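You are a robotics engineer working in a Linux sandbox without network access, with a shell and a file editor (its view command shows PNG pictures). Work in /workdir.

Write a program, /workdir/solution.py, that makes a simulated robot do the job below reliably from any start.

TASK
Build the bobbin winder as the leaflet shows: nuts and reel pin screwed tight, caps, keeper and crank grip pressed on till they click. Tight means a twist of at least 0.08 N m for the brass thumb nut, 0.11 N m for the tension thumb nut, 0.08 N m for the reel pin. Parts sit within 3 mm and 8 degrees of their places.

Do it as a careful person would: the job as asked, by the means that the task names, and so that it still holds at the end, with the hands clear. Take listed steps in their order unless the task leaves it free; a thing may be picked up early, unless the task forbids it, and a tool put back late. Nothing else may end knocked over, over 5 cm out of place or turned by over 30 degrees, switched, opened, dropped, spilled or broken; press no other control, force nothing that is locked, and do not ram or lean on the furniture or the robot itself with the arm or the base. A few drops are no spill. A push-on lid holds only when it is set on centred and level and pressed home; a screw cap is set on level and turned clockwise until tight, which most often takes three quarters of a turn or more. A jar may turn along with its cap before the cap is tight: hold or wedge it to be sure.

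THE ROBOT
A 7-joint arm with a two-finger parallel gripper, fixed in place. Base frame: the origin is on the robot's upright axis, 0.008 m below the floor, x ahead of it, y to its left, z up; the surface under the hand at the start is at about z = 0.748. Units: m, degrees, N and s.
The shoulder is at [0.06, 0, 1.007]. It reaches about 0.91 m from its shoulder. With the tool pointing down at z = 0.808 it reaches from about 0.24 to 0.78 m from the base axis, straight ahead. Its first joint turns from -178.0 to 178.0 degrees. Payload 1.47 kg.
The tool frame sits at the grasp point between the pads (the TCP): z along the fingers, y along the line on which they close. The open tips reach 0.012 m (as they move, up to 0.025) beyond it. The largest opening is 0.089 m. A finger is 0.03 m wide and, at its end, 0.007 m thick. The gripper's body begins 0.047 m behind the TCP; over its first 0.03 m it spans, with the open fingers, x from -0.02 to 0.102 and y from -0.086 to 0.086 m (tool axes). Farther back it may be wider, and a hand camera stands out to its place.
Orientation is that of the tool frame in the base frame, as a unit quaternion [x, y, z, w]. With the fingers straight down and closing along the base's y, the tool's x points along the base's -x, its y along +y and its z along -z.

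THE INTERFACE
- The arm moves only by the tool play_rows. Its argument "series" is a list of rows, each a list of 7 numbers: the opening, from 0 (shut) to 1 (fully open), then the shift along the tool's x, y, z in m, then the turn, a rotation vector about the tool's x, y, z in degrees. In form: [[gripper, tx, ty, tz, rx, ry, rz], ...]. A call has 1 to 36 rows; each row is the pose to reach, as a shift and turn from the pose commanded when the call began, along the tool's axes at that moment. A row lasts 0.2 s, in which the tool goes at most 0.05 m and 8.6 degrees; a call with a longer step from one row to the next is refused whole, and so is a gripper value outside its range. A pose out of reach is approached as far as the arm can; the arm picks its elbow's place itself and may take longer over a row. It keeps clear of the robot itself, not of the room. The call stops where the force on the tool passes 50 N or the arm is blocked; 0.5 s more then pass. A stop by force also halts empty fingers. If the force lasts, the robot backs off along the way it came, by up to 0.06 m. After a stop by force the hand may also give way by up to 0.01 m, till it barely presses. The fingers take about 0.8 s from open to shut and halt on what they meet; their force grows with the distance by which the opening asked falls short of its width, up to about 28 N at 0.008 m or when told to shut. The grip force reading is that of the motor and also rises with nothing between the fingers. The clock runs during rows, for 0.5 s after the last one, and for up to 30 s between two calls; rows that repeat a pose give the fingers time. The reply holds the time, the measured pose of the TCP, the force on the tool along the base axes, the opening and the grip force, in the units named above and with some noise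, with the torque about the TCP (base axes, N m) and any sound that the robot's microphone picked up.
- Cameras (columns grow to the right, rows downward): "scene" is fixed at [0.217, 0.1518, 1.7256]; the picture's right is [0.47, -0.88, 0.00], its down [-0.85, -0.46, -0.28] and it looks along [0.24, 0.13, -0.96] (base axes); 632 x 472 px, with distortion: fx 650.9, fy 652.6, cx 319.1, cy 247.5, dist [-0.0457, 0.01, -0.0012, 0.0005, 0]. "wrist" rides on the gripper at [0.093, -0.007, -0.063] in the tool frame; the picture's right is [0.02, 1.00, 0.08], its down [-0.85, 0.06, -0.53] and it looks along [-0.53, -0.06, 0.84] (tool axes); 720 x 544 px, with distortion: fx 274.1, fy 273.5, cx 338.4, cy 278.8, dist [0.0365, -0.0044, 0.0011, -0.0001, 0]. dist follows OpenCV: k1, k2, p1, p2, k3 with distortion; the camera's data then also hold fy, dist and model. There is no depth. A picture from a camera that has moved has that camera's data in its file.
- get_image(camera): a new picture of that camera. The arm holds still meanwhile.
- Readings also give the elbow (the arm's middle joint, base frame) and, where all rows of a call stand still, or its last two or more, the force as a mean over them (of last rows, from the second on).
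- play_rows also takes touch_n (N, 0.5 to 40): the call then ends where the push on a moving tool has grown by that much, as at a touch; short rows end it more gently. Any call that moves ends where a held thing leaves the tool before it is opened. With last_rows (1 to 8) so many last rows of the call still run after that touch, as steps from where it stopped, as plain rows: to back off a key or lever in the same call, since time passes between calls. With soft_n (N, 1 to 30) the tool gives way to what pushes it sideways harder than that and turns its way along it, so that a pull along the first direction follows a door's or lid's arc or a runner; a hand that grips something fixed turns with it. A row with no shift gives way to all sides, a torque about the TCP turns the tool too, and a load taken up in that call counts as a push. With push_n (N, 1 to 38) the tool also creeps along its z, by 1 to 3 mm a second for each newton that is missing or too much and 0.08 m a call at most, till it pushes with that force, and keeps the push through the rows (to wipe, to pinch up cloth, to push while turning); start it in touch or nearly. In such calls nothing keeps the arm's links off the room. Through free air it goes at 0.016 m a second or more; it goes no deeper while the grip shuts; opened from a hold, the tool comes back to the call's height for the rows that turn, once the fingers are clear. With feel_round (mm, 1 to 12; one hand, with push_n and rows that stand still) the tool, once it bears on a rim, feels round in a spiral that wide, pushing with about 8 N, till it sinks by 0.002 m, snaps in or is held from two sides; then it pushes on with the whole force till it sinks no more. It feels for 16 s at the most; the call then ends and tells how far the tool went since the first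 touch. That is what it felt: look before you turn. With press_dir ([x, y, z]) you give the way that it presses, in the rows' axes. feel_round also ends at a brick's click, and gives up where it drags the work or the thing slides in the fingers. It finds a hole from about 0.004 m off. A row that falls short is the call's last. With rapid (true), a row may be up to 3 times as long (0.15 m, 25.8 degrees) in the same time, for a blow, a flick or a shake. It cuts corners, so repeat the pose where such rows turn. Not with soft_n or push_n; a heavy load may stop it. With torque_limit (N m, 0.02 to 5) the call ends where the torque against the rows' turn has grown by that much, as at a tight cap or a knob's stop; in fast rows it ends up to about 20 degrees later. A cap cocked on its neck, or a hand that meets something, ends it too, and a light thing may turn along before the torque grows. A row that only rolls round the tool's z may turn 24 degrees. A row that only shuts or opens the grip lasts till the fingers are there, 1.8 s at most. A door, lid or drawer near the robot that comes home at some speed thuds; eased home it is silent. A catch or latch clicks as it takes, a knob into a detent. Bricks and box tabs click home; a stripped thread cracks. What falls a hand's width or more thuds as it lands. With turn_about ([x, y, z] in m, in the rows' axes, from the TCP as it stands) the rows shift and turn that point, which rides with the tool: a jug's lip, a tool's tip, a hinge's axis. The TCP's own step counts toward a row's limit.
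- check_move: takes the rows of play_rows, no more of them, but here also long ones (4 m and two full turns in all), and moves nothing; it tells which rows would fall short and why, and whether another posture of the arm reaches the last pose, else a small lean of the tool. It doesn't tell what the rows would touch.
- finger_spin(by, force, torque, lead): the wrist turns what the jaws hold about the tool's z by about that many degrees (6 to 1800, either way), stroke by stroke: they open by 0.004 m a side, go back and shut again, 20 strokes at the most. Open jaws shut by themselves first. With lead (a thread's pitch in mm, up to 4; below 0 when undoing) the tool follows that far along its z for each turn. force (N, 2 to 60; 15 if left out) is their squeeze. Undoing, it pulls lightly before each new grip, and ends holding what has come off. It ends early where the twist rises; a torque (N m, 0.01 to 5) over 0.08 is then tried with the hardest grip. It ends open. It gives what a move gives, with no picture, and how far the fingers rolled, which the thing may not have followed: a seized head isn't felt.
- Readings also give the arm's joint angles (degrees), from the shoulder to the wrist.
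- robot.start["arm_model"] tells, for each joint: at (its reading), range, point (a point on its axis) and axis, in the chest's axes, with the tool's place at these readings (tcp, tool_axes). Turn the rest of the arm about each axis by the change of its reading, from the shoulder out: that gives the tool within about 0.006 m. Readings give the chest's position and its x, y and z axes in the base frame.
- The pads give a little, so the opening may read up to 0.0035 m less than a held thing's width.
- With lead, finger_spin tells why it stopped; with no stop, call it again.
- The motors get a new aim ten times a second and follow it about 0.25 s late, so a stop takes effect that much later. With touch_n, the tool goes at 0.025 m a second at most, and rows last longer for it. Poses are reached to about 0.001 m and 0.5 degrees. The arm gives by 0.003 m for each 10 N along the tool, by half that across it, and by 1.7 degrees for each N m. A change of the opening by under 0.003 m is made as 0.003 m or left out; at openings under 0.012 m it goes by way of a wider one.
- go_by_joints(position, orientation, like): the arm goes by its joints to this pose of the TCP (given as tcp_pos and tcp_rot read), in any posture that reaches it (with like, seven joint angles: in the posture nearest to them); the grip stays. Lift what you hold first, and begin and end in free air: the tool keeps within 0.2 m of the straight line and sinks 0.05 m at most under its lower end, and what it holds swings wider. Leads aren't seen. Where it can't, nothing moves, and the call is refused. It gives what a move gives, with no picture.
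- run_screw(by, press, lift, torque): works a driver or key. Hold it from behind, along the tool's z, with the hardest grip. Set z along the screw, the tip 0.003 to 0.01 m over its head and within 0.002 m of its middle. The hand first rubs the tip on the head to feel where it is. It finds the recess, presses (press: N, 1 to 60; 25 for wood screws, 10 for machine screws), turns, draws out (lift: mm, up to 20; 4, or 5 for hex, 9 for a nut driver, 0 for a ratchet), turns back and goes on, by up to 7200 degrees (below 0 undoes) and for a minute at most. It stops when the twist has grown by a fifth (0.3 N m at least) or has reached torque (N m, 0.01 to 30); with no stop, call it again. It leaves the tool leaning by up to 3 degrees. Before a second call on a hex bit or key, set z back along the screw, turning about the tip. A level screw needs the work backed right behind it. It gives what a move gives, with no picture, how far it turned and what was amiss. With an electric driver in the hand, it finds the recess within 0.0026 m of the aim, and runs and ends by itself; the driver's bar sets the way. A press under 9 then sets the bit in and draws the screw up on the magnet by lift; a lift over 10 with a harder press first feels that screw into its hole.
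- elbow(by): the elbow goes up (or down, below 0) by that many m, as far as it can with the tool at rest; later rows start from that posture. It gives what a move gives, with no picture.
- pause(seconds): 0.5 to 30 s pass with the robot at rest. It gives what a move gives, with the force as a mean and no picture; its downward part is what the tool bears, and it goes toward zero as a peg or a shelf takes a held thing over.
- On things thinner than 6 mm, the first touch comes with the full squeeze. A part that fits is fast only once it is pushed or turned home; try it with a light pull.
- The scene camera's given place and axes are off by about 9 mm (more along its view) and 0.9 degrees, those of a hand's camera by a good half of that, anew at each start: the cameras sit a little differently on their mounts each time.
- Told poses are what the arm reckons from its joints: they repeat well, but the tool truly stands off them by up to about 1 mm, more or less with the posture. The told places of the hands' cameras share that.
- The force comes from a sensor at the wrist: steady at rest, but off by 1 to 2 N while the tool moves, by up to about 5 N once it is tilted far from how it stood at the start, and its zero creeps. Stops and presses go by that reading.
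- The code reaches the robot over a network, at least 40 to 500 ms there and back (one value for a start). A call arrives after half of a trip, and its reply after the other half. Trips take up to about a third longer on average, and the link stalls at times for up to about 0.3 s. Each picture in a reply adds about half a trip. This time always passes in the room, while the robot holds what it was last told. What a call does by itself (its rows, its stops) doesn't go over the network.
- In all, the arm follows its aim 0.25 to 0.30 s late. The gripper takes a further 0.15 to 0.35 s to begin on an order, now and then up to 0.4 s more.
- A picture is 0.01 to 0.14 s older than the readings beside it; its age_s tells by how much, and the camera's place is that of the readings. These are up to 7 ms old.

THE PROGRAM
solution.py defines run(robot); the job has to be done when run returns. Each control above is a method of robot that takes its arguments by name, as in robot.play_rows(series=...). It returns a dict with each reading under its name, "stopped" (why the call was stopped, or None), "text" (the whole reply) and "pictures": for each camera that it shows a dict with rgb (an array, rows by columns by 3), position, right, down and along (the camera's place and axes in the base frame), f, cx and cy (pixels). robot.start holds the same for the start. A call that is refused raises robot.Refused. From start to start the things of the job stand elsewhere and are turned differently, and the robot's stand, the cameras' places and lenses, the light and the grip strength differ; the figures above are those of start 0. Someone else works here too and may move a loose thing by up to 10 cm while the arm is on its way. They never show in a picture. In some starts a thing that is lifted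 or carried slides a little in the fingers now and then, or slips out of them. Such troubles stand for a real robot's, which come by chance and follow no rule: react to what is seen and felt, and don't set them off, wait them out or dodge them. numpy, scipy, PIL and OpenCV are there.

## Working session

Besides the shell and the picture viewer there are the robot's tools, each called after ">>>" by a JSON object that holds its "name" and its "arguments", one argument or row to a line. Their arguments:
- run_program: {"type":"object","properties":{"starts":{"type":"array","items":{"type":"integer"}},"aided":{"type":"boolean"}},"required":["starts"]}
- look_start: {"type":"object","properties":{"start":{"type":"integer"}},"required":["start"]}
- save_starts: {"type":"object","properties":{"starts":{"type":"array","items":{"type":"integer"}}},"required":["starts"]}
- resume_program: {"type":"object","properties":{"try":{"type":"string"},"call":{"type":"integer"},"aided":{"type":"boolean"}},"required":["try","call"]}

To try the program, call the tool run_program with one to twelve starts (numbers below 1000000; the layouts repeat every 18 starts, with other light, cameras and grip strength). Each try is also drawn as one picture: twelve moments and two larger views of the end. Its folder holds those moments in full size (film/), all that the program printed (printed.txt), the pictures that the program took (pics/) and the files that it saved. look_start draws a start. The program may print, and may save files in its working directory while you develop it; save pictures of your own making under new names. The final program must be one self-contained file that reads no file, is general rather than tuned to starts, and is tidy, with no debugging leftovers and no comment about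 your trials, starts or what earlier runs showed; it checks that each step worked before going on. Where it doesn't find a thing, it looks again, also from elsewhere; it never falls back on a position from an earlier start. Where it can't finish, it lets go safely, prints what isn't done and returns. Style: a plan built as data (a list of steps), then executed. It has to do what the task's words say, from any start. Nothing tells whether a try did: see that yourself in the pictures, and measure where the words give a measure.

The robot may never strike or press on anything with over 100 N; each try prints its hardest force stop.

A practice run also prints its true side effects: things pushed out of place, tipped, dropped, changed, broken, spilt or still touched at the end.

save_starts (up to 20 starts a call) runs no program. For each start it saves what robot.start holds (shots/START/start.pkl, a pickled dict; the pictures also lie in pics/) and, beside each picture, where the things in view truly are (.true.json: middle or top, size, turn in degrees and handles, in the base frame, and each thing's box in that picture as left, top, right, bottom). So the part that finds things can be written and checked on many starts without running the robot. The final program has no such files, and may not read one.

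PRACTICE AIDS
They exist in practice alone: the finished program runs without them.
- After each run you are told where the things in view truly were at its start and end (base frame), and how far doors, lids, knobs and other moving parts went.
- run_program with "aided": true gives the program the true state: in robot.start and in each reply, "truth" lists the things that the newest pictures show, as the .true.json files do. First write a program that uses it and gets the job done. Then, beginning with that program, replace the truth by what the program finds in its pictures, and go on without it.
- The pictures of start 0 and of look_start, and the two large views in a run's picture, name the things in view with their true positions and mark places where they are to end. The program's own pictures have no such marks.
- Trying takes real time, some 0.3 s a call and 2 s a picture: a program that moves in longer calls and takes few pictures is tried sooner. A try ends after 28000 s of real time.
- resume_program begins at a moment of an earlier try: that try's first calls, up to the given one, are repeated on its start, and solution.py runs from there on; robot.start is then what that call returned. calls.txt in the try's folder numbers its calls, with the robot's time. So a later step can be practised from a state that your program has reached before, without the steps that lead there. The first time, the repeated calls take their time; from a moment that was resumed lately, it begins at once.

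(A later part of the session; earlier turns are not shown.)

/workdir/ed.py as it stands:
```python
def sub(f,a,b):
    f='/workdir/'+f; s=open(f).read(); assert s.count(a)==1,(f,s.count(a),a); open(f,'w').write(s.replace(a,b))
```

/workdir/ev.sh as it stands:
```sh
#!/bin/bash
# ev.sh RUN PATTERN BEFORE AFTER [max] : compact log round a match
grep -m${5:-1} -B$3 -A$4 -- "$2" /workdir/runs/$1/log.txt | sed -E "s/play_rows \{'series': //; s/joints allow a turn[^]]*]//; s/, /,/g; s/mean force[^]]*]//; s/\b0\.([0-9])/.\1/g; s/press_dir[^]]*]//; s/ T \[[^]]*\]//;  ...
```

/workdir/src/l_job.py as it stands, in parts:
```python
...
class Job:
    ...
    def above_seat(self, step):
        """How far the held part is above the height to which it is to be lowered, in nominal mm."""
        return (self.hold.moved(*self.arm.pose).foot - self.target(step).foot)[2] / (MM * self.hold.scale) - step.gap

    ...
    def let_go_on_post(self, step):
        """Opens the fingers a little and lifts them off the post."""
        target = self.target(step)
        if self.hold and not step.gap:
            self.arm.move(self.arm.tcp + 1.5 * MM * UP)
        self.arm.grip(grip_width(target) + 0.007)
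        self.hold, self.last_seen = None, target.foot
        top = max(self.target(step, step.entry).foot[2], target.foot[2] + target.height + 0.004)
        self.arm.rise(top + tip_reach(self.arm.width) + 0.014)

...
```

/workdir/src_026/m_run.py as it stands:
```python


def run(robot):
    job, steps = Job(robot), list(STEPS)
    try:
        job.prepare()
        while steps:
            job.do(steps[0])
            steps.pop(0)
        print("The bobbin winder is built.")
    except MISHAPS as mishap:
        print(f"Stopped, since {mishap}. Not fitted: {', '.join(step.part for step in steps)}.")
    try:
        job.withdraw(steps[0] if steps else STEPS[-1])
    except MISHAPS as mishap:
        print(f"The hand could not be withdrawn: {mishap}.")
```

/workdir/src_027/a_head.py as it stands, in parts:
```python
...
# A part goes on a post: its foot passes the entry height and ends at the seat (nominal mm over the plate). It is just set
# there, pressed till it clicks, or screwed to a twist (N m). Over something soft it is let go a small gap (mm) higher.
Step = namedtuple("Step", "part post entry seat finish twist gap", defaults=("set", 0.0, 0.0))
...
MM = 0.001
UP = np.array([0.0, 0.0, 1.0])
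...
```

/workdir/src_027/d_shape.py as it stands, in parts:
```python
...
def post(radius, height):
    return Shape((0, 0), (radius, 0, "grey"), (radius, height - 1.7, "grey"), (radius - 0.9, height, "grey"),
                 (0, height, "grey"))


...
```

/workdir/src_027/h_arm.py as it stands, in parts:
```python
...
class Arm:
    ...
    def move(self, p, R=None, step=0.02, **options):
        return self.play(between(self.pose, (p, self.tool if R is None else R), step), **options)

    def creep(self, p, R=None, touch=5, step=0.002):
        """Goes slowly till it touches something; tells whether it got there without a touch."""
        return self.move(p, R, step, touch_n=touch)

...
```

```bash
cd /workdir && for r in 026_start1847 026_start1854 026_start1861 028_start3020 028_start3023; do echo $r; ./ev.sh $r "STEP reel cap" 8 0 | cut -c1-130; done; cat src/h_arm.py | sed -n 1,128p
```

```text
026_start1847
989 t2107 5,touch_n: 5} [.5557,.1882,.888] h-222 p0 F [-.6,-.7,.5] w .0328 27.9 J60,22,-44 
990 t2114 32,touch_n: 5} [.5555,.1891,.8251] h-222 p-0 F [-1.0,.2,.9] w .0328 27.7 J57,27,-40 stopped in row 32: TOUCH; 
# left .1519495567909646
991 t2115 1} [.5554,.189,.8254] h-222 p0 F [-2.0,.9,-.3] w .0328 27.8 J57,27,-40 
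992 t2117 2} [.5554,.1891,.8268] h-222 p0 F [-.6,-.6,1.1] w .0397 .1 J57,27,-40 
993 t2118 5} [.5554,.1885,.8745] h-222 p0 F [-.6,-.4,1.0] w .0397 .0 J59,22,-42 
994 PIC 174
# onpost 1.25 .0
# STEP reel cap
026_start1854
848 t1806 5,touch_n: 5} [.5508,.2529,.8939] h-214 p0 F [.0,1.0,-.4] w .0327 27.5 J-22,34,60 
849 t1813 33,touch_n: 5} [.5498,.2534,.8306] h-214 p0 F [.2,.6,.2] w .0327 27.7 J-20,39,55 stopped in row 33: TOUCH; 
# left .6193600589628345
850 t1814 1} [.5497,.2532,.8313] h-214 p0 F [.1,.8,-.5] w .0327 27.6 J-20,39,55 
851 t1816 2} [.5499,.2534,.8323] h-214 p0 F [.0,.8,-.2] w .0399 .1 J-20,39,55 
852 t1817 5} [.5502,.2532,.8802] h-214 p0 F [-.1,.7,-.3] w .0399 .1 J-21,34,58 
853 PIC 144
# onpost 1.22 1.5
# STEP reel cap
026_start1861
957 t2120 1} [.5115,.1213,.8348] h-261 p19 F [-1.4,1.3,-.6] w .0328 28.1 J7,11,0 
958 t2120 1,touch_n: 5} [.5117,.1211,.8347] h-261 p19 F [-1.7,1.2,1.3] w .0328 27.8 J7,11,0 
# left .03833337132306113
959 t2122 1} [.5112,.1211,.8352] h-261 p19 F [-1.4,1.4,-1.2] w .0328 28.0 J7,11,0 
960 t2123 2} [.5114,.1211,.8355] h-261 p19 F [-1.3,1.4,-.9] w .04 .0 J7,11,0 
961 t2124 4} [.5112,.1214,.8811] h-261 p19 F [-1.4,1.5,-.9] w .04 .1 J7,6,0 
962 PIC 166
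# onpost 1.21 .5
# STEP reel cap
028_start3020
1163 PIC 332
1164 t2653 5,touch_n: 5} [.4645,-.2635,.8787] h-265 p-0 F [-.2,.1,.1] w .0332 28.5 J-27,8,-5 
1165 t2660 32,touch_n: 5} [.465,-.2639,.8163] h-265 p-0 F [-.3,.5,.3] w .0332 28.4 J-32,15,0 
# left -.52
1166 t2662 2} [.4656,-.2645,.8163] h-265 p-0 F [-.3,.3,.2] w .04 .0 J-32,15,0 
1167 t2664 5} [.4655,-.2644,.8656] h-265 p-0 F [-.3,.3,.3] w .04 .0 J-32,9,-1 
1168 PIC 333
# onpost .0
# STEP reel cap
028_start3023
927 t2044 3,push_n: 6,,feel_round: 4} [.4161,-.3219,.8242] h88 p-1 F [-1.1,-1.1,1.0] w .032 27.3 J-33,13,-8 the tool went since th
928 t2045 1} [.4162,-.3219,.8242] h88 p-1 F [-1.2,-.9,1.3] w .032 28.2 J-33,13,-8 
929 t2046 2,touch_n: 5} [.4162,-.3218,.8264] h88 p-0 F [-1.1,-1.4,.3] w .032 28.5 J-33,13,-8 
# left -.35
930 t2047 2} [.4161,-.3218,.8263] h88 p-0 F [-1.0,-1.5,.5] w .0392 .0 J-33,13,-8 
931 t2049 4} [.4165,-.3224,.874] h88 p-0 F [-1.0,-1.4,.2] w .0392 .0 J-33,8,-8 
932 PIC 200
# onpost 1.0
# STEP reel cap


# ---- Moving the arm ----

# How far the arm gives to each newton of a push from below.
GIVE = 0.5 * MM


class Trouble(Exception):
    """A move or a check didn't turn out as it should."""


# What may go wrong in a step: also a reckoning that fails on pictures with nothing of use in them.
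MISHAPS = (Trouble, ValueError, IndexError)


def between(start, end, step=0.03):
    """Poses from one to another, near enough to each other to be rows."""
    (p, R), (q, S) = start, end
    swing = Rot.from_matrix(R.T @ S).as_rotvec()
    count = int(max(np.linalg.norm(q - p) / step, np.degrees(np.linalg.norm(swing)) / 8.2)) + 1
    return [(p + share * (q - p), R @ Rot.from_rotvec(share * swing).as_matrix()) for share in np.arange(1, count + 1) / count]


class Arm:
    """The robot's controls, with poses in the base frame, and its latest readings."""

    def __init__(self, robot):
        self.robot, self.chain = robot, Chain(robot.start)
        self.clicks = 0
        self.note(robot.start)
        self.opening = self.width
        self.camera = (np.array(robot.start["pictures"]["wrist"]["position"]) - self.tcp) @ self.tool

    def note(self, reply):
        """Keeps the readings of a reply, and counts the clicks heard."""
        self.tcp, self.tool = np.array(reply["tcp_pos"]), Rot.from_quat(reply["tcp_rot"]).as_matrix()
        self.force, self.torque = np.array(reply["ft_force"]), np.array(reply["wrist_torque"])
        self.width, self.joints = reply["gripper_width"], np.array(reply["joint angles"])
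        self.stopped = reply.get("stopped")
        heard = " ".join(line for line in reply.get("text", "").splitlines() if line.startswith("heard"))
        self.clicks += "snap" in heard or "click" in heard

    def call(self, control, **arguments):
        try:
            self.note(getattr(self.robot, control)(**arguments))
        except self.robot.Refused as refusal:
            raise Trouble(f"the robot refused a move ({refusal})")

    @property
    def pose(self):
        return self.tcp, self.tool

    def play(self, poses, **options):
        """Goes through the poses; tells whether it got to their end."""
        while poses:
            swings = Rot.from_matrix([self.tool.T @ R for _, R in poses[:36]]).as_rotvec(degrees=True)
            count = int(np.cumprod(np.linalg.norm(swings, axis=1) < 170).sum())
            series = [[min(self.opening / FULL_WIDTH, 1.0), *((p - self.tcp) @ self.tool), *swing]
                      for (p, _), swing in zip(poses, swings[:count])]
            self.call("play_rows", series=np.array(series).tolist(), **options)
            if self.stopped:
                return False
            poses = poses[count:] and between(self.pose, poses[count]) + poses[count + 1:]
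        return True

    def move(self, p, R=None, step=0.02, **options):
        return self.play(between(self.pose, (p, self.tool if R is None else R), step), **options)

    def creep(self, p, R=None, touch=5, step=0.002):
        """Goes slowly till it touches something; tells whether it got there without a touch."""
        return self.move(p, R, step, touch_n=touch)

    def through(self, waypoints):
        return [pose for start, end in zip([self.pose] + waypoints, waypoints) for pose in between(start, end)]

    def follow(self, waypoints):
        """Goes through the waypoints in free air."""
        if not waypoints:
            raise Trouble("there is no free way for the hand")
        p, R = waypoints[-1]
        if self.play(self.through(waypoints)) and np.linalg.norm(self.force) < 15:
            if np.linalg.norm(p - self.tcp) < 2 * MM or self.move(p, R) and np.linalg.norm(p - self.tcp) < 4 * MM:
                return
        raise Trouble(f"the arm stopped short ({self.stopped or 'held up or out of reach'})")

    def rise(self, height):
        """Goes straight up to that height, or as far as the arm reaches, also out of a push."""
        for _ in range(3):
            poses = between(self.pose, (np.r_[self.tcp[:2], height], self.tool), 0.012)
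            poses = leading(poses, self.chain.inverse(*zip(*poses))[1] > 0)
            if self.tcp[2] < height - 2 * MM and not self.play(poses) and "left the tool" not in self.stopped:
                raise Trouble(f"the hand was stopped as it rose ({self.stopped})")

    def swing_to(self, p, heading, pitch=0.0):
        """Goes by the joints to the nearest pose within reach, in the usual posture; for use high above the table."""
        for inward, twist in itertools.product(np.arange(0, 0.2, 0.02), (0, -20, 20)):
            place, R = p - inward * np.sign(apart(p, 0) - 0.5) * level(bearing(p)), facing(heading + twist, pitch)
            q, margin = self.chain.inverse(place, R)
            if margin[0] > 14:
                return self.call("go_by_joints", position=place.tolist(), orientation=Rot.from_matrix(R).as_quat().tolist(),
                                 like=q[0].tolist())

    def lift_elbow(self):
        q, margin = self.chain.inverse(*self.pose)
        if margin[0] > 0 and abs(wrap(q[0, 6] - self.joints[6])) > 6:
            self.call("elbow", by=0.2)

    @property
    def holds(self):
        return self.width > self.opening + 0.003

    def grip(self, opening):
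        self.opening = float(np.clip(opening, 0, FULL_WIDTH))
        self.play([self.pose] * 2)

    def bear_down(self, poses, push, pull=0.0, **options):
        """Goes through the poses with a push, then eases it off or turns it into a pull; gives the pull that it then feels."""
        rest = self.force[2]
        self.play(poses, push_n=push, press_dir=(-UP @ self.tool).tolist(), **options)
        self.move(self.tcp + GIVE * (max(self.force[2] - rest, 0) + pull) * UP, step=0.003)
        return rest - self.force[2]

    def feel_round(self, width):
        self.bear_down([self.pose] * 3, 6, feel_round=width)

    def picture(self, mount):
        return View(self.robot.get_image(camera="wrist")["pictures"]["wrist"], self.tcp, self.tool, self.width, mount)
```

View /workdir/v/a.png

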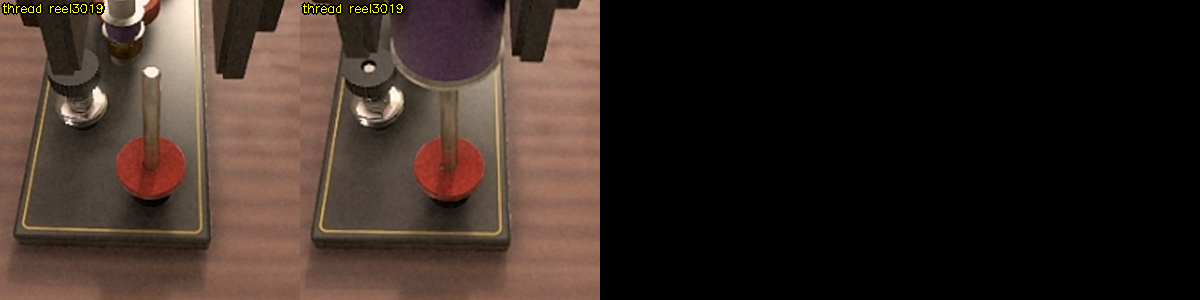

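```bash
cd /workdir && cp -r src src_028 && python3 - <<'E'
from ed import sub
sub('src/a_head.py','Over something soft it is let go a small gap (mm) higher.','Onto something soft it is eased over the last gap (mm).')
sub('src/l_job.py','''        """Opens the fingers a little and lifts them off the post."""
        target = self.target(step)
        if self.hold and not step.gap:
            self.arm.move(self.arm.tcp + 1.5 * MM * UP)
''','''        """Opens the fingers a little and lifts them off the post. On something soft the part has to rest first."""
        target = self.target(step)
        if self.hold and step.gap:
            self.arm.creep(self.arm.tcp - (self.above_seat(step) + step.gap + 2) * MM * UP, touch=2.5, step=0.5 * MM)
        elif self.hold:
            self.arm.move(self.arm.tcp + 1.5 * MM * UP)
''')
sub('src/a_head.py','gap=2.3','gap=2')
E
cat ed.py; ./ev.sh 028_start3016 "STEP bobbin keeper" 2 22 | cut -c1-150; cat src/i_space.py
```

```text
def sub(f,a,b):
    f='/workdir/'+f; s=open(f).read(); assert s.count(a)==1,(f,s.count(a),a); open(f,'w').write(s.replace(a,b))
395 PIC 70
# onpost 1.0
# STEP bobbin keeper
# take bobbin keeper 0 [] hold [-12. 0. 27.38] [0. 0.]
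396 t807 3} [.4176,-.1502,.8738] h83 p-0 F [.0,-.2,-.4] w .026 .1 J-52,-9,29 
397 t808 2} [.4175,-.1503,.8736] h83 p-0 F [-.1,-.1,-.4] w .022 .1 J-52,-9,29 
# TROUBLE there is no free way for the hand
398 t815 2} [.4175,-.1503,.8736] h83 p-0 F [-.2,.0,-.4] w .0888 .1 J-52,-9,29 
399 t820 18} [.6022,-.3884,.9846] h15 p-0 F [-.2,.5,-.6] w .0888 .2 J-44,46,18 
400 PIC 71
401 t822 8} [.5776,-.3799,.8961] h30 p-0 F [-.6,.2,-.5] w .0888 .1 J-50,39,21 
402 PIC 72
403 t828 20} [.5434,-.4129,.8665] h-210 p-0 F [-.7,.9,-.3] w .0888 .1 J-68,45,41 
404 PIC 73
405 t830 7} [.5807,-.4234,.8629] h-195 p-20 F [-.5,.5,-.1] w .0888 .0 J-78,44,47 
406 PIC 74
# take bobbin keeper 0 [] hold [-12. 0. 27.38] [0. 0.]
407 t832 1} [.5805,-.4231,.8729] h-195 p-20 F [-.5,.2,-.5] w .0888 .0 J-78,43,47 
408 t834 2} [.5808,-.4229,.8733] h-195 p-20 F [-.4,.2,-.5] w .022 .1 J-78,43,47 
409 t835 elbow {by: .2} [.5808,-.4228,.8733] h-195 p-20 F [-.5,.2,-.7] w .022 .1 J-61,35,24 out of reach,approached as far as the arm can: row 1
# TROUBLE there is no free way for the hand
410 t841 2} [.5804,-.4229,.8735] h-195 p-20 F [-.6,.3,-.5] w .0888 .1 J-61,35,24 
411 t847 26} [.6017,-.3872,.9859] h15 p-0 F [-.1,.6,-.4] w .0888 .1 J-33,44,-5 
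412 PIC 75
413 t850 8} [.5773,-.3804,.8967] h30 p0 F [-.2,.3,.1] w .0888 .1 J-35,37,-1 


# ---- Free space and ways through it ----

# Corners, behind and left of the middle of the leaflet's lower edge, beyond which the arm doesn't go.
WALLS = np.array([(0.146, -9.0), (0.096, 0.306), (0.030, 0.420)])
NO_BOXES = np.zeros((0, 2, 3))


def box_distances(points, boxes):
    """For points (..., n, 3), the least distance of any of them from any box; below 0 inside one."""
    gaps = np.abs(points[..., None, :] - boxes.mean(1)) - (boxes[:, 1] - boxes[:, 0]) / 2
    return (np.linalg.norm(np.maximum(gaps, 0), axis=-1) + np.minimum(gaps.max(-1), 0)).min((-1, -2), initial=1.0)


def box_points(boxes, count):
    shares = np.array(list(itertools.product(np.linspace(0, 1, count), repeat=3)))
    return (boxes[:, :1] + shares * (boxes[:, 1:] - boxes[:, :1])).reshape(-1, 3)


def heading_and_pitch(R):
    heading = bearing(R[:, 1]) - 90
    return heading, np.degrees(np.arctan2(R[:, 2] @ level(heading), -R[2, 2]))


class Space:
    """Where the hand can go, given the leaflets, the table's height and points on the small things."""

    def __init__(self, arm, stands, table, ground, points):
        self.arm, self.stands, self.table, self.ground, self.points = arm, stands, table, ground, points
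        self.housing = np.array([[[-0.040, -0.054, -0.150], [0.040, 0.054, -0.075]],
                                 [[-0.060, -0.032, -0.132], [0.000, 0.032, -0.080]],
                                 [[-0.048, -0.048, -0.240], [0.048, 0.048, -0.150]],
                                 [[0.000, -0.020, -0.175], [arm.camera[0] + 0.02, 0.020, arm.camera[2] - 0.02]],
                                 arm.camera + [[-0.020, -0.024, -0.050], [0.034, 0.024, -0.012]],
                                 arm.camera + [[-0.022, -0.024, -0.012], [0.014, 0.024, 0.017]]])

    def from_tall_things(self, points):
        """How far points are from the leaflets, from the wall, and from whatever stands out from it past the table's end."""
        spot = ((points - self.stands[0].foot) @ turn(UP, self.stands[0].heading))[..., None, :2]
        walls = (WALLS - spot).max(-1).min(-1)
        return np.min([walls] + [stand.distance(points) for stand in self.stands], 0)

    def postures(self, p, R):
        """The arm's postures for these poses, and whether each is within reach and keeps the arm clear."""
        q, margin = self.arm.chain.inverse(p, R)
        joints = self.arm.chain.forward(q)[2][:, 3:]
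        links = np.concatenate([joints, (joints[:, 1:] + joints[:, :-1]) / 2], 1)
        fine = (margin > 6) & (np.abs(q[:, 6]) < 162) & (links[..., 2].min(1) > self.table + 0.075)
        for back, least in ((0.13, 0.195), (0.25, 0.175)):
            fine &= apart(p - back * R[:, :, 2], self.arm.chain.points[0]) > least
        return q, fine & (self.from_tall_things(links).min(1) > 0.055)

    def clearance(self, p, R, fingers, held=NO_BOXES):
        """For each pose, how far the hand stays from things; the bulk of the hand has to keep further off."""
        near, bulk = np.concatenate([fingers, held]), self.housing + [[-0.003], [0.003]]
        boxes = np.concatenate([near, bulk])
        outline = p[:, None] + box_points(boxes, 3) @ R.transpose(0, 2, 1)
        lowest = outline[:, -27 * len(bulk):]
        gaps = [(lowest[..., 2] - self.ground(lowest)).min(1), self.from_tall_things(outline).min(1)]
        low, high = outline.min(1) - 0.015, outline.max(1) + 0.015
        gaps.append([box_distances((self.points[((self.points > a) & (self.points < b)).all(1)] - at) @ axes, boxes)
                     for at, axes, a, b in zip(p, R, low, high)])
        return np.min(gaps, 0)

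    def allows(self, poses, fingers, least=0.002):
        """Whether the hand can be in each of these poses."""
        p, R = (np.array(column) for column in zip(*poses))
        return self.postures(p, R)[1] & (self.clearance(p, R, fingers) > least)

    def pick_of(self, poses, fingers, costs=0.0, least=0.0008):
        """The roomiest and handiest of these poses, or None if the hand can be in none."""
        p, R = (np.array(column) for column in zip(*poses))
        q, fine = self.postures(p, R)
        room = np.full(len(p), -1.0)
        room[fine] = self.clearance(p[fine], R[fine], fingers) if fine.any() else []
        costs = costs + self.awkwardness(q, room)
        return poses[np.where(room > least, costs, np.inf).argmin()] if room.max() > least else None

    def awkwardness(self, q, room):
        roll = q[:, 6]
        return 4 * ramp(room, 0.008, 0) ** 2 + np.abs(roll - self.arm.joints[6]) / 400 + ramp(np.abs(roll), 110, 170)

    def route(self, goal, lowest, held=NO_BOXES):
        """Waypoints to a pose; None if no way is free."""
        return Trip(self, goal, lowest, held).waypoints()


class Trip:
    """A way for the hand to a pose, by stations of x, y, z, heading and pitch. Away from its ends it keeps above a height."""

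    def __init__(self, space, goal, lowest, held):
        self.space, self.lowest, self.boxes = space, lowest, (finger_boxes(space.arm.width), held)
        self.ends = np.array([[*p, *heading_and_pitch(R)] for p, R in (space.arm.pose, goal)])
        outward = bearing(self.ends.T)
        self.ends[:, 3] = outward + (self.ends[:, 3] - outward) % 360
        self.room_at_ends = space.clearance(*self.poses(self.ends), *self.boxes)

    def poses(self, stations):
        return stations[:, :3], np.array([facing(*angles) for angles in stations[:, 3:]])

    def strides(self, a, b, length=0.016):
        return np.maximum(np.linalg.norm((a - b)[..., :3], axis=-1) / length, np.linalg.norm((a - b)[..., 3:], axis=-1) / 8)

    def stations(self, corners, length=0.016):
        legs = [np.linspace(a, b, int(self.strides(a, b, length)) + 2)[1:] for a, b in zip(corners, corners[1:])]
        return np.vstack([corners[0], *legs])

    def open_at(self, stations):
        """Whether the hand can pass each of these stations."""
        (p, R), from_ends = self.poses(stations), self.strides(stations[:, None], self.ends)
        q, fine = self.space.postures(p, R)
        fine[1:] &= np.abs(np.diff(q, axis=0)).max(1) < 45
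        fine |= from_ends[:, 0] < 3 * (not fine[0])
        slopes = self.ends[:, 2] + 0.5 * np.maximum(apart(p[:, None], self.ends[:, :3]) - 0.03, 0)
        fine &= p[:, 2] > np.minimum(slopes.min(1), max(self.lowest, self.ends[:, 2].min())) - MM
        least = (self.room_at_ends + MM * np.maximum(from_ends - 6, -1)).min(1).clip(max=0.009)
        return fine & (self.space.clearance(p, R, *self.boxes) > least)

    def is_open(self, corners):
        return self.open_at(self.stations(corners)).all()

    def over_the_top(self):
        """Corners of a way that goes up, across and down, as low as things allow; None if there is none."""
        for height in max(*self.ends[:, 2], self.lowest) + np.array([0, 0.02, 0.04, 0.07, 0.11]):
            corners = self.ends[[0, 0, 1, 1]]
            corners[1:3, 2] = height
            if self.is_open(corners):
                return list(corners)
        return None

    def round_about(self):
        """Corners of a way found by branching out from both ends at random till the branches meet; None if they don't."""
        chance, trees = np.random.default_rng(0), [[[end]] for end in self.ends]
        leaflet = self.space.stands[0]
        alongs = np.sort((self.ends[:, :3] - leaflet.foot) @ level(leaflet.heading + 90))
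        for side, scope in zip([0, 1] * 200, np.linspace(0.02, 0.3, 400)):
            right, left = np.clip(alongs + [-scope, scope], -0.26, 0.26)
            deep, along, rise, heading, pitch = chance.uniform((-0.31, right, 0, 40, -30), (-0.05, left, 0.6 * scope, 320, 10))
            place = leaflet.place(deep, along) + (0.08 + rise) * UP
            aim = np.array([*place, bearing(place) + heading, pitch])
            way = min(trees[side], key=lambda way: self.strides(way[-1], aim) * chance.uniform(1, 2))
            stations = self.stations([way[-1], np.where(chance.random(4)[[0, 0, 1, 2, 3]] < 0.6, aim, way[-1])])
            stations = leading(stations, self.open_at(stations))
            if len(stations) > 2:
                way = way + [stations[-2]]
                trees[side].append(way)
                other = min(trees[1 - side], key=lambda other: self.strides(other[-1], way[-1]))
                if self.is_open([way[-1], other[-1]]):
                    return self.shortened((other + way[::-1]) if side else (way + other[::-1]))
        return None

    def shortened(self, corners):
        for k in range(len(corners) - 2, 0, -1):
            if self.is_open([corners[k - 1], corners[k + 1]]):
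                del corners[k]
        return corners

    def waypoints(self):
        corners = self.over_the_top() or self.round_about()
        return corners and list(zip(*self.poses(self.stations(corners, 0.028))))
```

```bash
cd /workdir && cat src/k_grasp.py; cat src/b_kin.py
```

```text
# ---- Grasps ----

# Half the width of a pad.
PAD = 0.015
# How much wider than a part the fingers open to go round it.
SLACK = 0.010
# The least and the most that the hand can pitch close to the table.
PITCHES = (-60, 24)
# How far a part is lifted before it is carried.
LIFT = 0.025
Grasp = namedtuple("Grasp", "pose hold slack")


def grip_width(body):
    return 2 * body.band[0] * MM * body.scale


def fingers_round(body, slack=SLACK):
    return finger_boxes(grip_width(body) + slack, grip_width(body))


def tip_corners(body, slack=SLACK):
    """Points on the ends of the fingers, both shut on a part and opened round it."""
    half = grip_width(body) / 2 / MM + np.array([1, slack / 2 / MM + 8])
    return lattice((-15, 0, 15), np.r_[half, -half], [tip_reach(grip_width(body)) / MM])


def bounds(body):
    """A box round a body."""
    points = body.hull()
    return np.array([[points.min(0), points.max(0)]])


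def squared(hold):
    """A part between the fingers as it lies once they have shut on it."""
    return hold.posed(hold.middle * [1, 0, 1], hold.axis * [1, 0, 1])


def pitch_for(hold, tilt=0.0):
    """The pitch of the hand, nearest to straight down, at which a held part has that tilt."""
    upright = np.degrees(np.arctan2(-hold.axis[0], -hold.axis[2]))
    return min(wrap(upright + tilt), wrap(upright - tilt), key=abs)


def best_pitch(hold, tilt):
    """The nearest that the hand can come to that pitch close to the table."""
    return np.clip(pitch_for(hold, tilt), PITCHES[0] - 36 * hold.by_shaft, PITCHES[1])


def hover(grasp):
    """The pose short of a grasp from which the fingers slide round the part."""
    p, R = grasp.pose
    return p - R[:, 2] * (tip_reach(grip_width(grasp.hold)) - bounds(grasp.hold)[0, 0, 2] + 0.016), R


def lean_left(hold, tilt):
    """How far a held part stays from that tilt at the hand's best pitch, as a share of what it would fall back from."""
    lean = pitch_for(hold, tilt) - best_pitch(hold, tilt)
    return abs(lean / (tilt - np.degrees(np.arctan2(grip_width(hold), hold.height))))


def can_rest(hold, tilt):
    """Whether a held part can be set down at that tilt without the fingers touching down first."""
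    tips, part = ((points @ facing(0, best_pitch(hold, tilt))[2]).min() for points in (tip_corners(hold), hold.hull()))
    return lean_left(hold, tilt) < 0.72 and tips > part - 0.0015 * (hold.height < 0.005)


def approaches(body, tilt):
    """Yields the tool's axes, with a cost, in which a part can be taken so as to be set down at that tilt."""
    if 1 < body.tilt < 179:
        headings = {bearing(body.axis) + side + skew: abs(skew) / 4 for side in (0, 180) for skew in (0, -7, 7, -14, 14)}
    else:
        headings = dict.fromkeys(range(0, 360, 10), 0.0)
    for (heading, cost), pitch in itertools.product(headings.items(), range(PITCHES[0], PITCHES[1], 10)):
        R = facing(heading, pitch)
        lean = lean_left(body.within(0, R), tilt)
        if lean < 0.7:
            yield R, cost + 6 * lean + (pitch != 0) + max(pitch / 10, -pitch / 20)


def grasps_with(space, body, tilt, slack):
    """Yields the grasps for which the fingers open by that slack, the best first."""
    _, low, high = body.band
    half, tip, fingers = (high - low) / 2 * MM * body.scale, tip_reach(grip_width(body)), fingers_round(body, slack)
    seats = np.array([(x * MM, 0, tip - depth) for x in (0, -5, 5, -9, 9, -12, 12)
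                      for depth in (half, *MM * np.array([-2, -1, 0, 0.5, 1, 2, 3, 4, 6, 8]))])
    R, costs = (np.array(column) for column in zip(*approaches(body, tilt)))
    p = body.at((low + high) / 2) - seats @ R.transpose(0, 2, 1)
    band = seats[:, None] + np.linspace(-half, half, 21)[:, None] * (body.axis @ R)[:, None, None]
    margin = np.minimum(PAD - np.abs(band[..., 0]), tip - band[..., 2])
    covered = (margin > -1e-5).mean(-1) * 2 * half
    corners = p[:, :, None] + (tip_corners(body, slack) @ R.transpose(0, 2, 1))[:, None]
    above = (corners[..., 2] - space.ground(corners)).min(-1)
    fine = (covered > min(0.003, 0.8 * half)) & (margin.max(-1) > min(0.25 * slack, 0.8 * half)) & (above > 0.2 * MM)
    if body.tilt == 0:
        fine &= corners[..., 2].min(-1) > body.at(min(low - 0.1, max(low - 1, 1.2)))[2]
    by_an_edge = sum((corners[..., 2] < space.ground(corners, gap)).any(-1) for gap in (2.5 * MM, 5 * MM))
    costs = (3 * ramp(covered, min(2 * half, 0.010), 0) + ramp(margin.max(-1), 0.005, 0.002) + 2 * ramp(above, 1.3 * MM, 0)
             + 0.7 * by_an_edge + (np.abs(seats[:, 0]) + np.abs(tip - half - seats[:, 2]) / 2) / 0.015 + costs[:, None])
    costs = np.where(fine, costs, np.inf).reshape(len(R), 7, -1)
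    turns, offsets = np.nonzero(np.isfinite(costs).any(2))
    depths = costs.argmin(2)[turns, offsets]
    p, R, costs = p[turns, offsets * costs.shape[2] + depths], R[turns], costs[turns, offsets, depths]
    if not len(p):
        return
    q, fine = space.postures(p, R)
    waiting = [(costs[k] + space.awkwardness(q[[k]], 1.0)[0], k, False) for k in np.flatnonzero(fine)]
    heapq.heapify(waiting)
    while waiting:
        _, k, checked = heapq.heappop(waiting)
        grasp = Grasp((p[k], R[k]), squared(body.within(p[k], R[k])), slack)
        if not checked:
            room = space.clearance(p[[k]], R[[k]], fingers)[0] if can_rest(grasp.hold, tilt) else 0.0
            if room > 0.5 * MM:
                heapq.heappush(waiting, (costs[k] + space.awkwardness(q[[k]], room)[0], k, True))
        elif space.allows([*between(grasp.pose, hover(grasp), 0.015), (p[k] + LIFT * UP, R[k])], fingers, 0.5 * MM).all():
            yield grasp


def grasps(space, body, tilt=0):
    """Yields the ways in which the hand can take a part so as to set it down at that tilt, the best first."""
    for slack in (SLACK, 0.0039) if next(approaches(body, tilt), None) else ():
        yield from grasps_with(space, body, tilt, slack)


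def way_to_drag(space, body):
    """Poses in which the shut finger tips draw a part away from what hems it in; None if they can't get onto it."""
    points, ways = body.hull(), []
    top = points[points[:, 2] > points[:, 2].max() - MM].mean(0)
    others = KDTree(space.points[space.points[:, 2] > points[:, 2].min(), :2])
    for way in range(0, 360, 15):
        shifts = np.outer(np.linspace(0, 0.03, 11), level(way))
        swept = points + shifts[:, None]
        room = np.minimum(others.query(swept[..., :2])[0], space.from_tall_things(swept)).min(1)
        climb = (space.ground(swept) - swept[..., 2]).max(1)
        if room.min() > min(room[0] - MM, 2 * MM) and climb[3:].max() < 3 * MM:
            ways.append((0.2 * apart(top + shifts[-1], space.stands[0].place(-0.17, 0)) - min(room[-1], 0.025), way, shifts))
    for (_, way, shifts), pitch, swing in itertools.product(sorted(ways), (0, -20, -40), (0, 180, 90, -90, 45, -45, 135, -135)):
        R = facing(way + swing, pitch)
        poses = [(top + shift - R @ [-(PAD - MM) * (pitch < 0), 0, tip_reach(0)], R) for shift in shifts]
        if space.allows([*poses, (poses[0][0] + 0.015 * UP, R)], finger_boxes(0), 0.5 * MM).all():
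            return poses
    return None


# ---- The arm's kinematics and the fingers' shape ----

class Chain:
    """Kinematics of the arm, for many postures at once. Angles are in degrees."""

    def __init__(self, start):
        model = start["arm_model"]
        chest = np.array(start["chest position"])
        self.rest = np.array(model["at"])
        self.limits = np.array(model["range"])
        self.points = np.array(model["point"]) + chest
        self.axes = unit(model["axis"])
        self.tcp = np.array(model["tcp"]) + chest
        self.tool = Rot.from_matrix(np.array(model["tool_axes"]).T).as_matrix()

    def forward(self, q):
        """Tool positions and axes, and each joint's point and axis."""
        change = np.radians(np.atleast_2d(q) - self.rest)
        R, t = np.tile(np.eye(3), (len(change), 1, 1)), np.zeros((len(change), 3))
        points, axes = [], []
        for point, axis, angle in zip(self.points, self.axes, change.T):
            points.append(R @ point + t)
            axes.append(R @ axis)
            R = R @ Rot.from_rotvec(angle[:, None] * axis).as_matrix()
            t = points[-1] - R @ point
        return R @ self.tcp + t, R @ self.tool, np.stack(points, 1), np.stack(axes, 1)

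    def inverse(self, p, R):
        """Postures with the elbow straight up, and how many degrees each is from a limit (below 0: out of reach)."""
        p, R = np.reshape(p, (-1, 3)), np.reshape(R, (-1, 3, 3))
        wrist = p - 0.25 * R[:, :, 2] - self.points[0]
        q = np.tile([0.0, 15.0, 0.0, 110.0, 0.0, 60.0, 0.0], (len(p), 1))
        q[:, 0] = bearing(wrist.T)
        q[:, 6] = wrap(q[:, 0] - bearing(R[:, :, 1].T) - 90.0)
        free = [0, 1, 3, 4, 5, 6]
        for _ in range(30):
            at, axes_now, points, axes = self.forward(q)
            miss = np.hstack([p - at, 0.3 * Rot.from_matrix(R @ axes_now.transpose(0, 2, 1)).as_rotvec()])
            if np.abs(miss).max() < 1e-5:
                break
            J = np.concatenate([np.cross(axes, at[:, None] - points), 0.3 * axes], 2)[:, free]
            step = np.linalg.solve(J @ J.transpose(0, 2, 1) + 1e-4 * np.eye(6), J @ miss[:, :, None])[:, :, 0]
            q[:, free] += np.degrees(step / np.maximum(1.0, np.abs(step).max(1, keepdims=True) / 0.4))
            q[:, 3] = np.maximum(q[:, 3], 25.0)
        q[:, 6] = wrap(q[:, 6])
        margin = np.minimum(q - self.limits[:, 0], self.limits[:, 1] - q).min(1)
        margin = np.minimum(margin, q[:, 3] - 28.0)
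        return q, np.where(np.abs(miss).max(1) < 3e-4, margin, -1.0)


FULL_WIDTH = 0.0888


def tip_reach(width):
    """How far the finger tips stand beyond the TCP at that opening."""
    return np.sqrt(0.055 ** 2 - (width / 2 - 0.009) ** 2) - 0.0299


def finger_boxes(width, inner=None):
    """Boxes (low and high corner, tool frame) round the fingers as they go from that opening to the inner one."""
    out, tip = width / 2, tip_reach(width)
    face = out if inner is None else inner / 2
    end = max(tip, tip_reach(2 * face))
    one = np.array([[[-0.016, face, tip - 0.012], [0.016, out + 0.0075, end]],
                    [[-0.016, face, tip - 0.030], [0.016, out + 0.012, end - 0.012]],
                    [[-0.016, face, tip - 0.045], [0.016, out + 0.020, end - 0.030]],
                    [[-0.016, face + 0.002, tip - 0.075], [0.016, out + 0.038, end - 0.043]],
                    [[-0.016, min(face, 0.015), -0.100], [0.016, out + 0.042, end - 0.055]]])
    return np.concatenate([one, np.sort(one * [1, -1, 1], axis=1)])
```

```bash
cd /workdir && cat fake.py | head -70; cat x_run.py; cat src/m_run.py
```

```text
"""planning-only harness: python3 fake.py LAYOUT..."""
from dev import *
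START=pickle.load(open('/workdir/shots/0/start.pkl','rb'))
class Fake:
    class Refused(Exception): pass
    def __init__(s,verbose=False): s.start=START; s.chain=Chain(START); s.p=np.array(START['tcp_pos']); s.R=Rot.from_quat(START['tcp_rot']).as_matrix(); s.w=FULL_WIDTH; s.rows=0; s.verbose=verbose
    def reply(s):
        q,_=s.chain.inverse(s.p,s.R)
        return dict(tcp_pos=s.p,tcp_rot=Rot.from_matrix(s.R).as_quat(),ft_force=[0,0,0],wrist_torque=[0,0,0],gripper_width=s.w,**{'joint angles':q[0]})
    def play_rows(s,series,**k):
        r=np.array(series[-1]); s.rows+=len(series)+4; s.p=s.p+s.R@r[1:4]; s.R=s.R@Rot.from_rotvec(r[4:],degrees=True).as_matrix(); s.w=r[0]*FULL_WIDTH; return s.reply()
    def elbow(s,by): return s.reply()
    def say(s,*a):
        if s.verbose: print('   #',*a)
class Dry(Job):
    def __init__(s,w,verbose=False):
        Job.__init__(s,Fake(verbose)); b=s.bench; s.notes=[]
        b.base=Base(*w['base']); b.stands=[Stand(*t) for t in w['stands']]; b.boards=[Board(*t) for t in w['boards']]; b.loose=[Body(*t) for t in w['loose']]
        b.look=lambda: None; b.crank_heading=lambda views,wheel: w.get('crank',40.)
        b.built=list(w.get('built',[])); b.pedestals=[Body(*t) for t in w.get('pedestals',[]) if len(t)>3]
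        r=s.arm.robot; r.p=b.on_table(-.2,0)+HIGH*UP; r.R=facing(b.stands[0].heading+60); s.arm.note(r.reply())
    def locate(s,name):
        bodies=[b for b in s.bench.loose if b.name==name]
        if not bodies: raise Trouble('lost')
        return min(bodies,key=lambda body: body.tilt + apart(body.foot, s.bench.base.top))
    def check_hold(s): pass
    def shift_on_table(s,body): return np.zeros(3)
    def grips(s,body): s.arm.grip(grip_width(body)); return True
    def take(s,body,grasp):
        p=heading_and_pitch(grasp.pose[1])[1]
        if abs(p)>1 or body.tilt: s.notes.append('%s t%.0f p%.0f'%(body.name.split()[-1],body.tilt,p))
        Job.take(s,body,grasp)
    def set_down(s,pose,body): Job.set_down(s,pose,body); s.bench.loose.append(body); s.bench.missing.remove(body.name); s.notes.append('>%.0f'%body.tilt)
    def drag(s,body):
        P=way_to_drag(s.bench.space(body),body)
        if not P: raise Trouble('no drag')
        s.reach((P[0][0]+.015*UP,P[0][1]),0); s.notes.append('DRAG')
        s.bench.loose=[o for o in s.bench.loose if o is not body]; new=body.posed(body.middle+P[-1][0]-P[0][0]); h=new.hull()
        s.bench.loose.append(new.posed(new.middle-(h[:,2]-s.bench.ground(h,0)).min()*UP))
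    def dry(s,step):
        h=s.fetch(step); pose=s.pose_on_post(step,s.hold,h); R=pose[1]
        s.travel(s.bench.space(),(s.target(step,step.entry+14).foot-R@s.hold.foot,R)); s.arm.move(*pose)
        s.let_go_on_post(step); s.bench.built.append((step.part,s.local(step,step.seat)))
        if step.part=='hand wheel': s.bench.built.append(("crank pin", POSTS["wheel post"] + CRANK_THROW * level(0) + 17.7 * UP))
def test(w,tag):
    j=Dry(w); t=time.time(); bad=0
    for step in STEPS:
        try: j.dry(step)
        except Trouble as e:
            import traceback; bad+=1
            j.notes.append('**FAIL %s: %s @%s'%(step.part,e,'/'.join(f.name for f in traceback.extract_tb(e.__traceback__)[2:-1]))); j.hold=None
            r=j.arm.robot; b=j.bench; r.p=b.on_table(-.2,0)+HIGH*UP; r.R=facing(b.stands[0].heading+60); j.arm.note(r.reply())
    print(tag,'%.0fs'%(time.time()-t),j.arm.robot.rows,' '.join(j.notes),flush=True); return bad
def world(i): return pickle.load(open(f'/workdir/worlds/{i}.pkl','rb'))
if __name__=='__main__':
    for i in sys.argv[1:]: test(world(int(i)),i)
_run=run; _do=Job.do; _prep=Job.prepare; STATES=[]; JOBS=[]
def do(job,step):
    r=job.arm.robot; r.say('STEP',step.part); STATES.append(copy.deepcopy(dict(state(job.bench),n=r.n))); return _do(job,step)
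def prep(job):
    JOBS.append(job); _prep(job)
    if job.bench.missing: print('missing',job.bench.missing)
    for x in job.bench.loose: job.arm.robot.say('found',x.name,x.middle*1e3,'tilt %.0f'%x.tilt)
Job.do=do; Job.prepare=prep
def _wrap(name,before=None,after=None):
    f=getattr(Job,name)
    def g(job,*a,**k):
        if before: job.arm.robot.say(*before(job,*a))
        o=f(job,*a,**k)
        if after: job.arm.robot.say(*after(job,o,*a))
        return o
    setattr(Job,name,g)
_wrap('take',before=lambda j,b,g:('take',b.name,0,'[] hold',g.hold.foot*1e3,np.round(heading_and_pitch(g.pose[1]))))
_wrap('shift_on_table',after=lambda j,o,b:('seen',o[:2]*1e3))
_wrap('note_crank',after=lambda j,o,*a:('crank %.1f'%j.crank,))
_wrap('lower',after=lambda j,o,s:('left %.2f'%j.above_seat(s),))
_wrap('screw',after=lambda j,o,s:('total %.0f'%o,))
_wrap('height_on_post',after=lambda j,o,*a:('onpost',o))
_att=Job.attempt
def attempt(job,step):
    try: return _att(job,step)
    except MISHAPS as e: job.arm.robot.say('TROUBLE',e); raise
Job.attempt=attempt
def run(robot):
    robot=Spy(robot)
    try: _run(robot); JOBS[0].bench.look()
    finally: robot.dump(states=STATES,**state(JOBS[0].bench))
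import os
_N=int(''.join(c for c in os.getcwd().split('start')[-1] if c.isdigit()) or 0) if 'start' in os.getcwd() else 0
if 900<=_N<1800:
    _rng=np.random.default_rng(_N); _travel=Job.travel; _drops=set(_rng.choice(19,5,replace=False))|({15} if _N%2 else set())
    def travel(job,space,pose):
        k=len(STATES)-1
        if job.hold and k in _drops:
            _drops.discard(k); job.arm.lift_elbow(); way=space.route(pose,0.0,bounds(job.hold))
            if way:
                job.arm.follow(way[:1+int(len(way)*_rng.uniform(.25,.85))]); job.arm.grip(job.arm.width+.008); job.arm.grip(0)
                job.arm.robot.say('DROPPED',job.hold.name); raise Trouble('the held thing left the tool')
        return _travel(job,space,pose)
    Job.travel=travel
if 1800<=_N<2700:
    _rng=np.random.default_rng(_N); _travel=Job.travel; _drops=set(_rng.choice(19,5,replace=False))|({15} if _N%2 else set())
    def travel(job,space,pose):
        k=len(STATES)-1
        if job.hold and k in _drops:
            _drops.discard(k); b=job.bench
            for spot in b.free_spots(b.base.top,max(job.hold.radius,job.hold.height/2),False):
                P=[]
                for h in _rng.uniform(0,360,4):
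                    R=facing(h,-60); t=job.hold.moved(0,R); P.append((spot-np.r_[t.middle[:2],min(t.hull()[:,2].min(),-.027)-.004],R))
                P=space.pick_of(P,fingers_round(job.hold),least=.004)
                if P and space.route(P,0.0,bounds(job.hold)):
                    _travel(job,space,P); job.arm.grip(job.arm.width+.008); job.arm.rise(job.arm.tcp[2]+.05); job.arm.grip(0)
                    job.arm.robot.say('DROPPED',job.hold.name); raise Trouble('the held thing left the tool')
        return _travel(job,space,pose)
    Job.travel=travel


def run(robot):
    """Does the steps in their order, and tells what is left if one of them can't be done."""
    job, steps = Job(robot), list(STEPS)
    try:
        job.prepare()
        while steps:
            job.do(steps[0])
            steps.pop(0)
        print("The bobbin winder is built.")
    except MISHAPS as mishap:
        print(f"Stopped, since {mishap}. Not fitted: {', '.join(step.part for step in steps)}.")
    try:
        job.withdraw(steps[0] if steps else STEPS[-1])
    except MISHAPS as mishap:
        print(f"The hand could not be withdrawn: {mishap}.")
```

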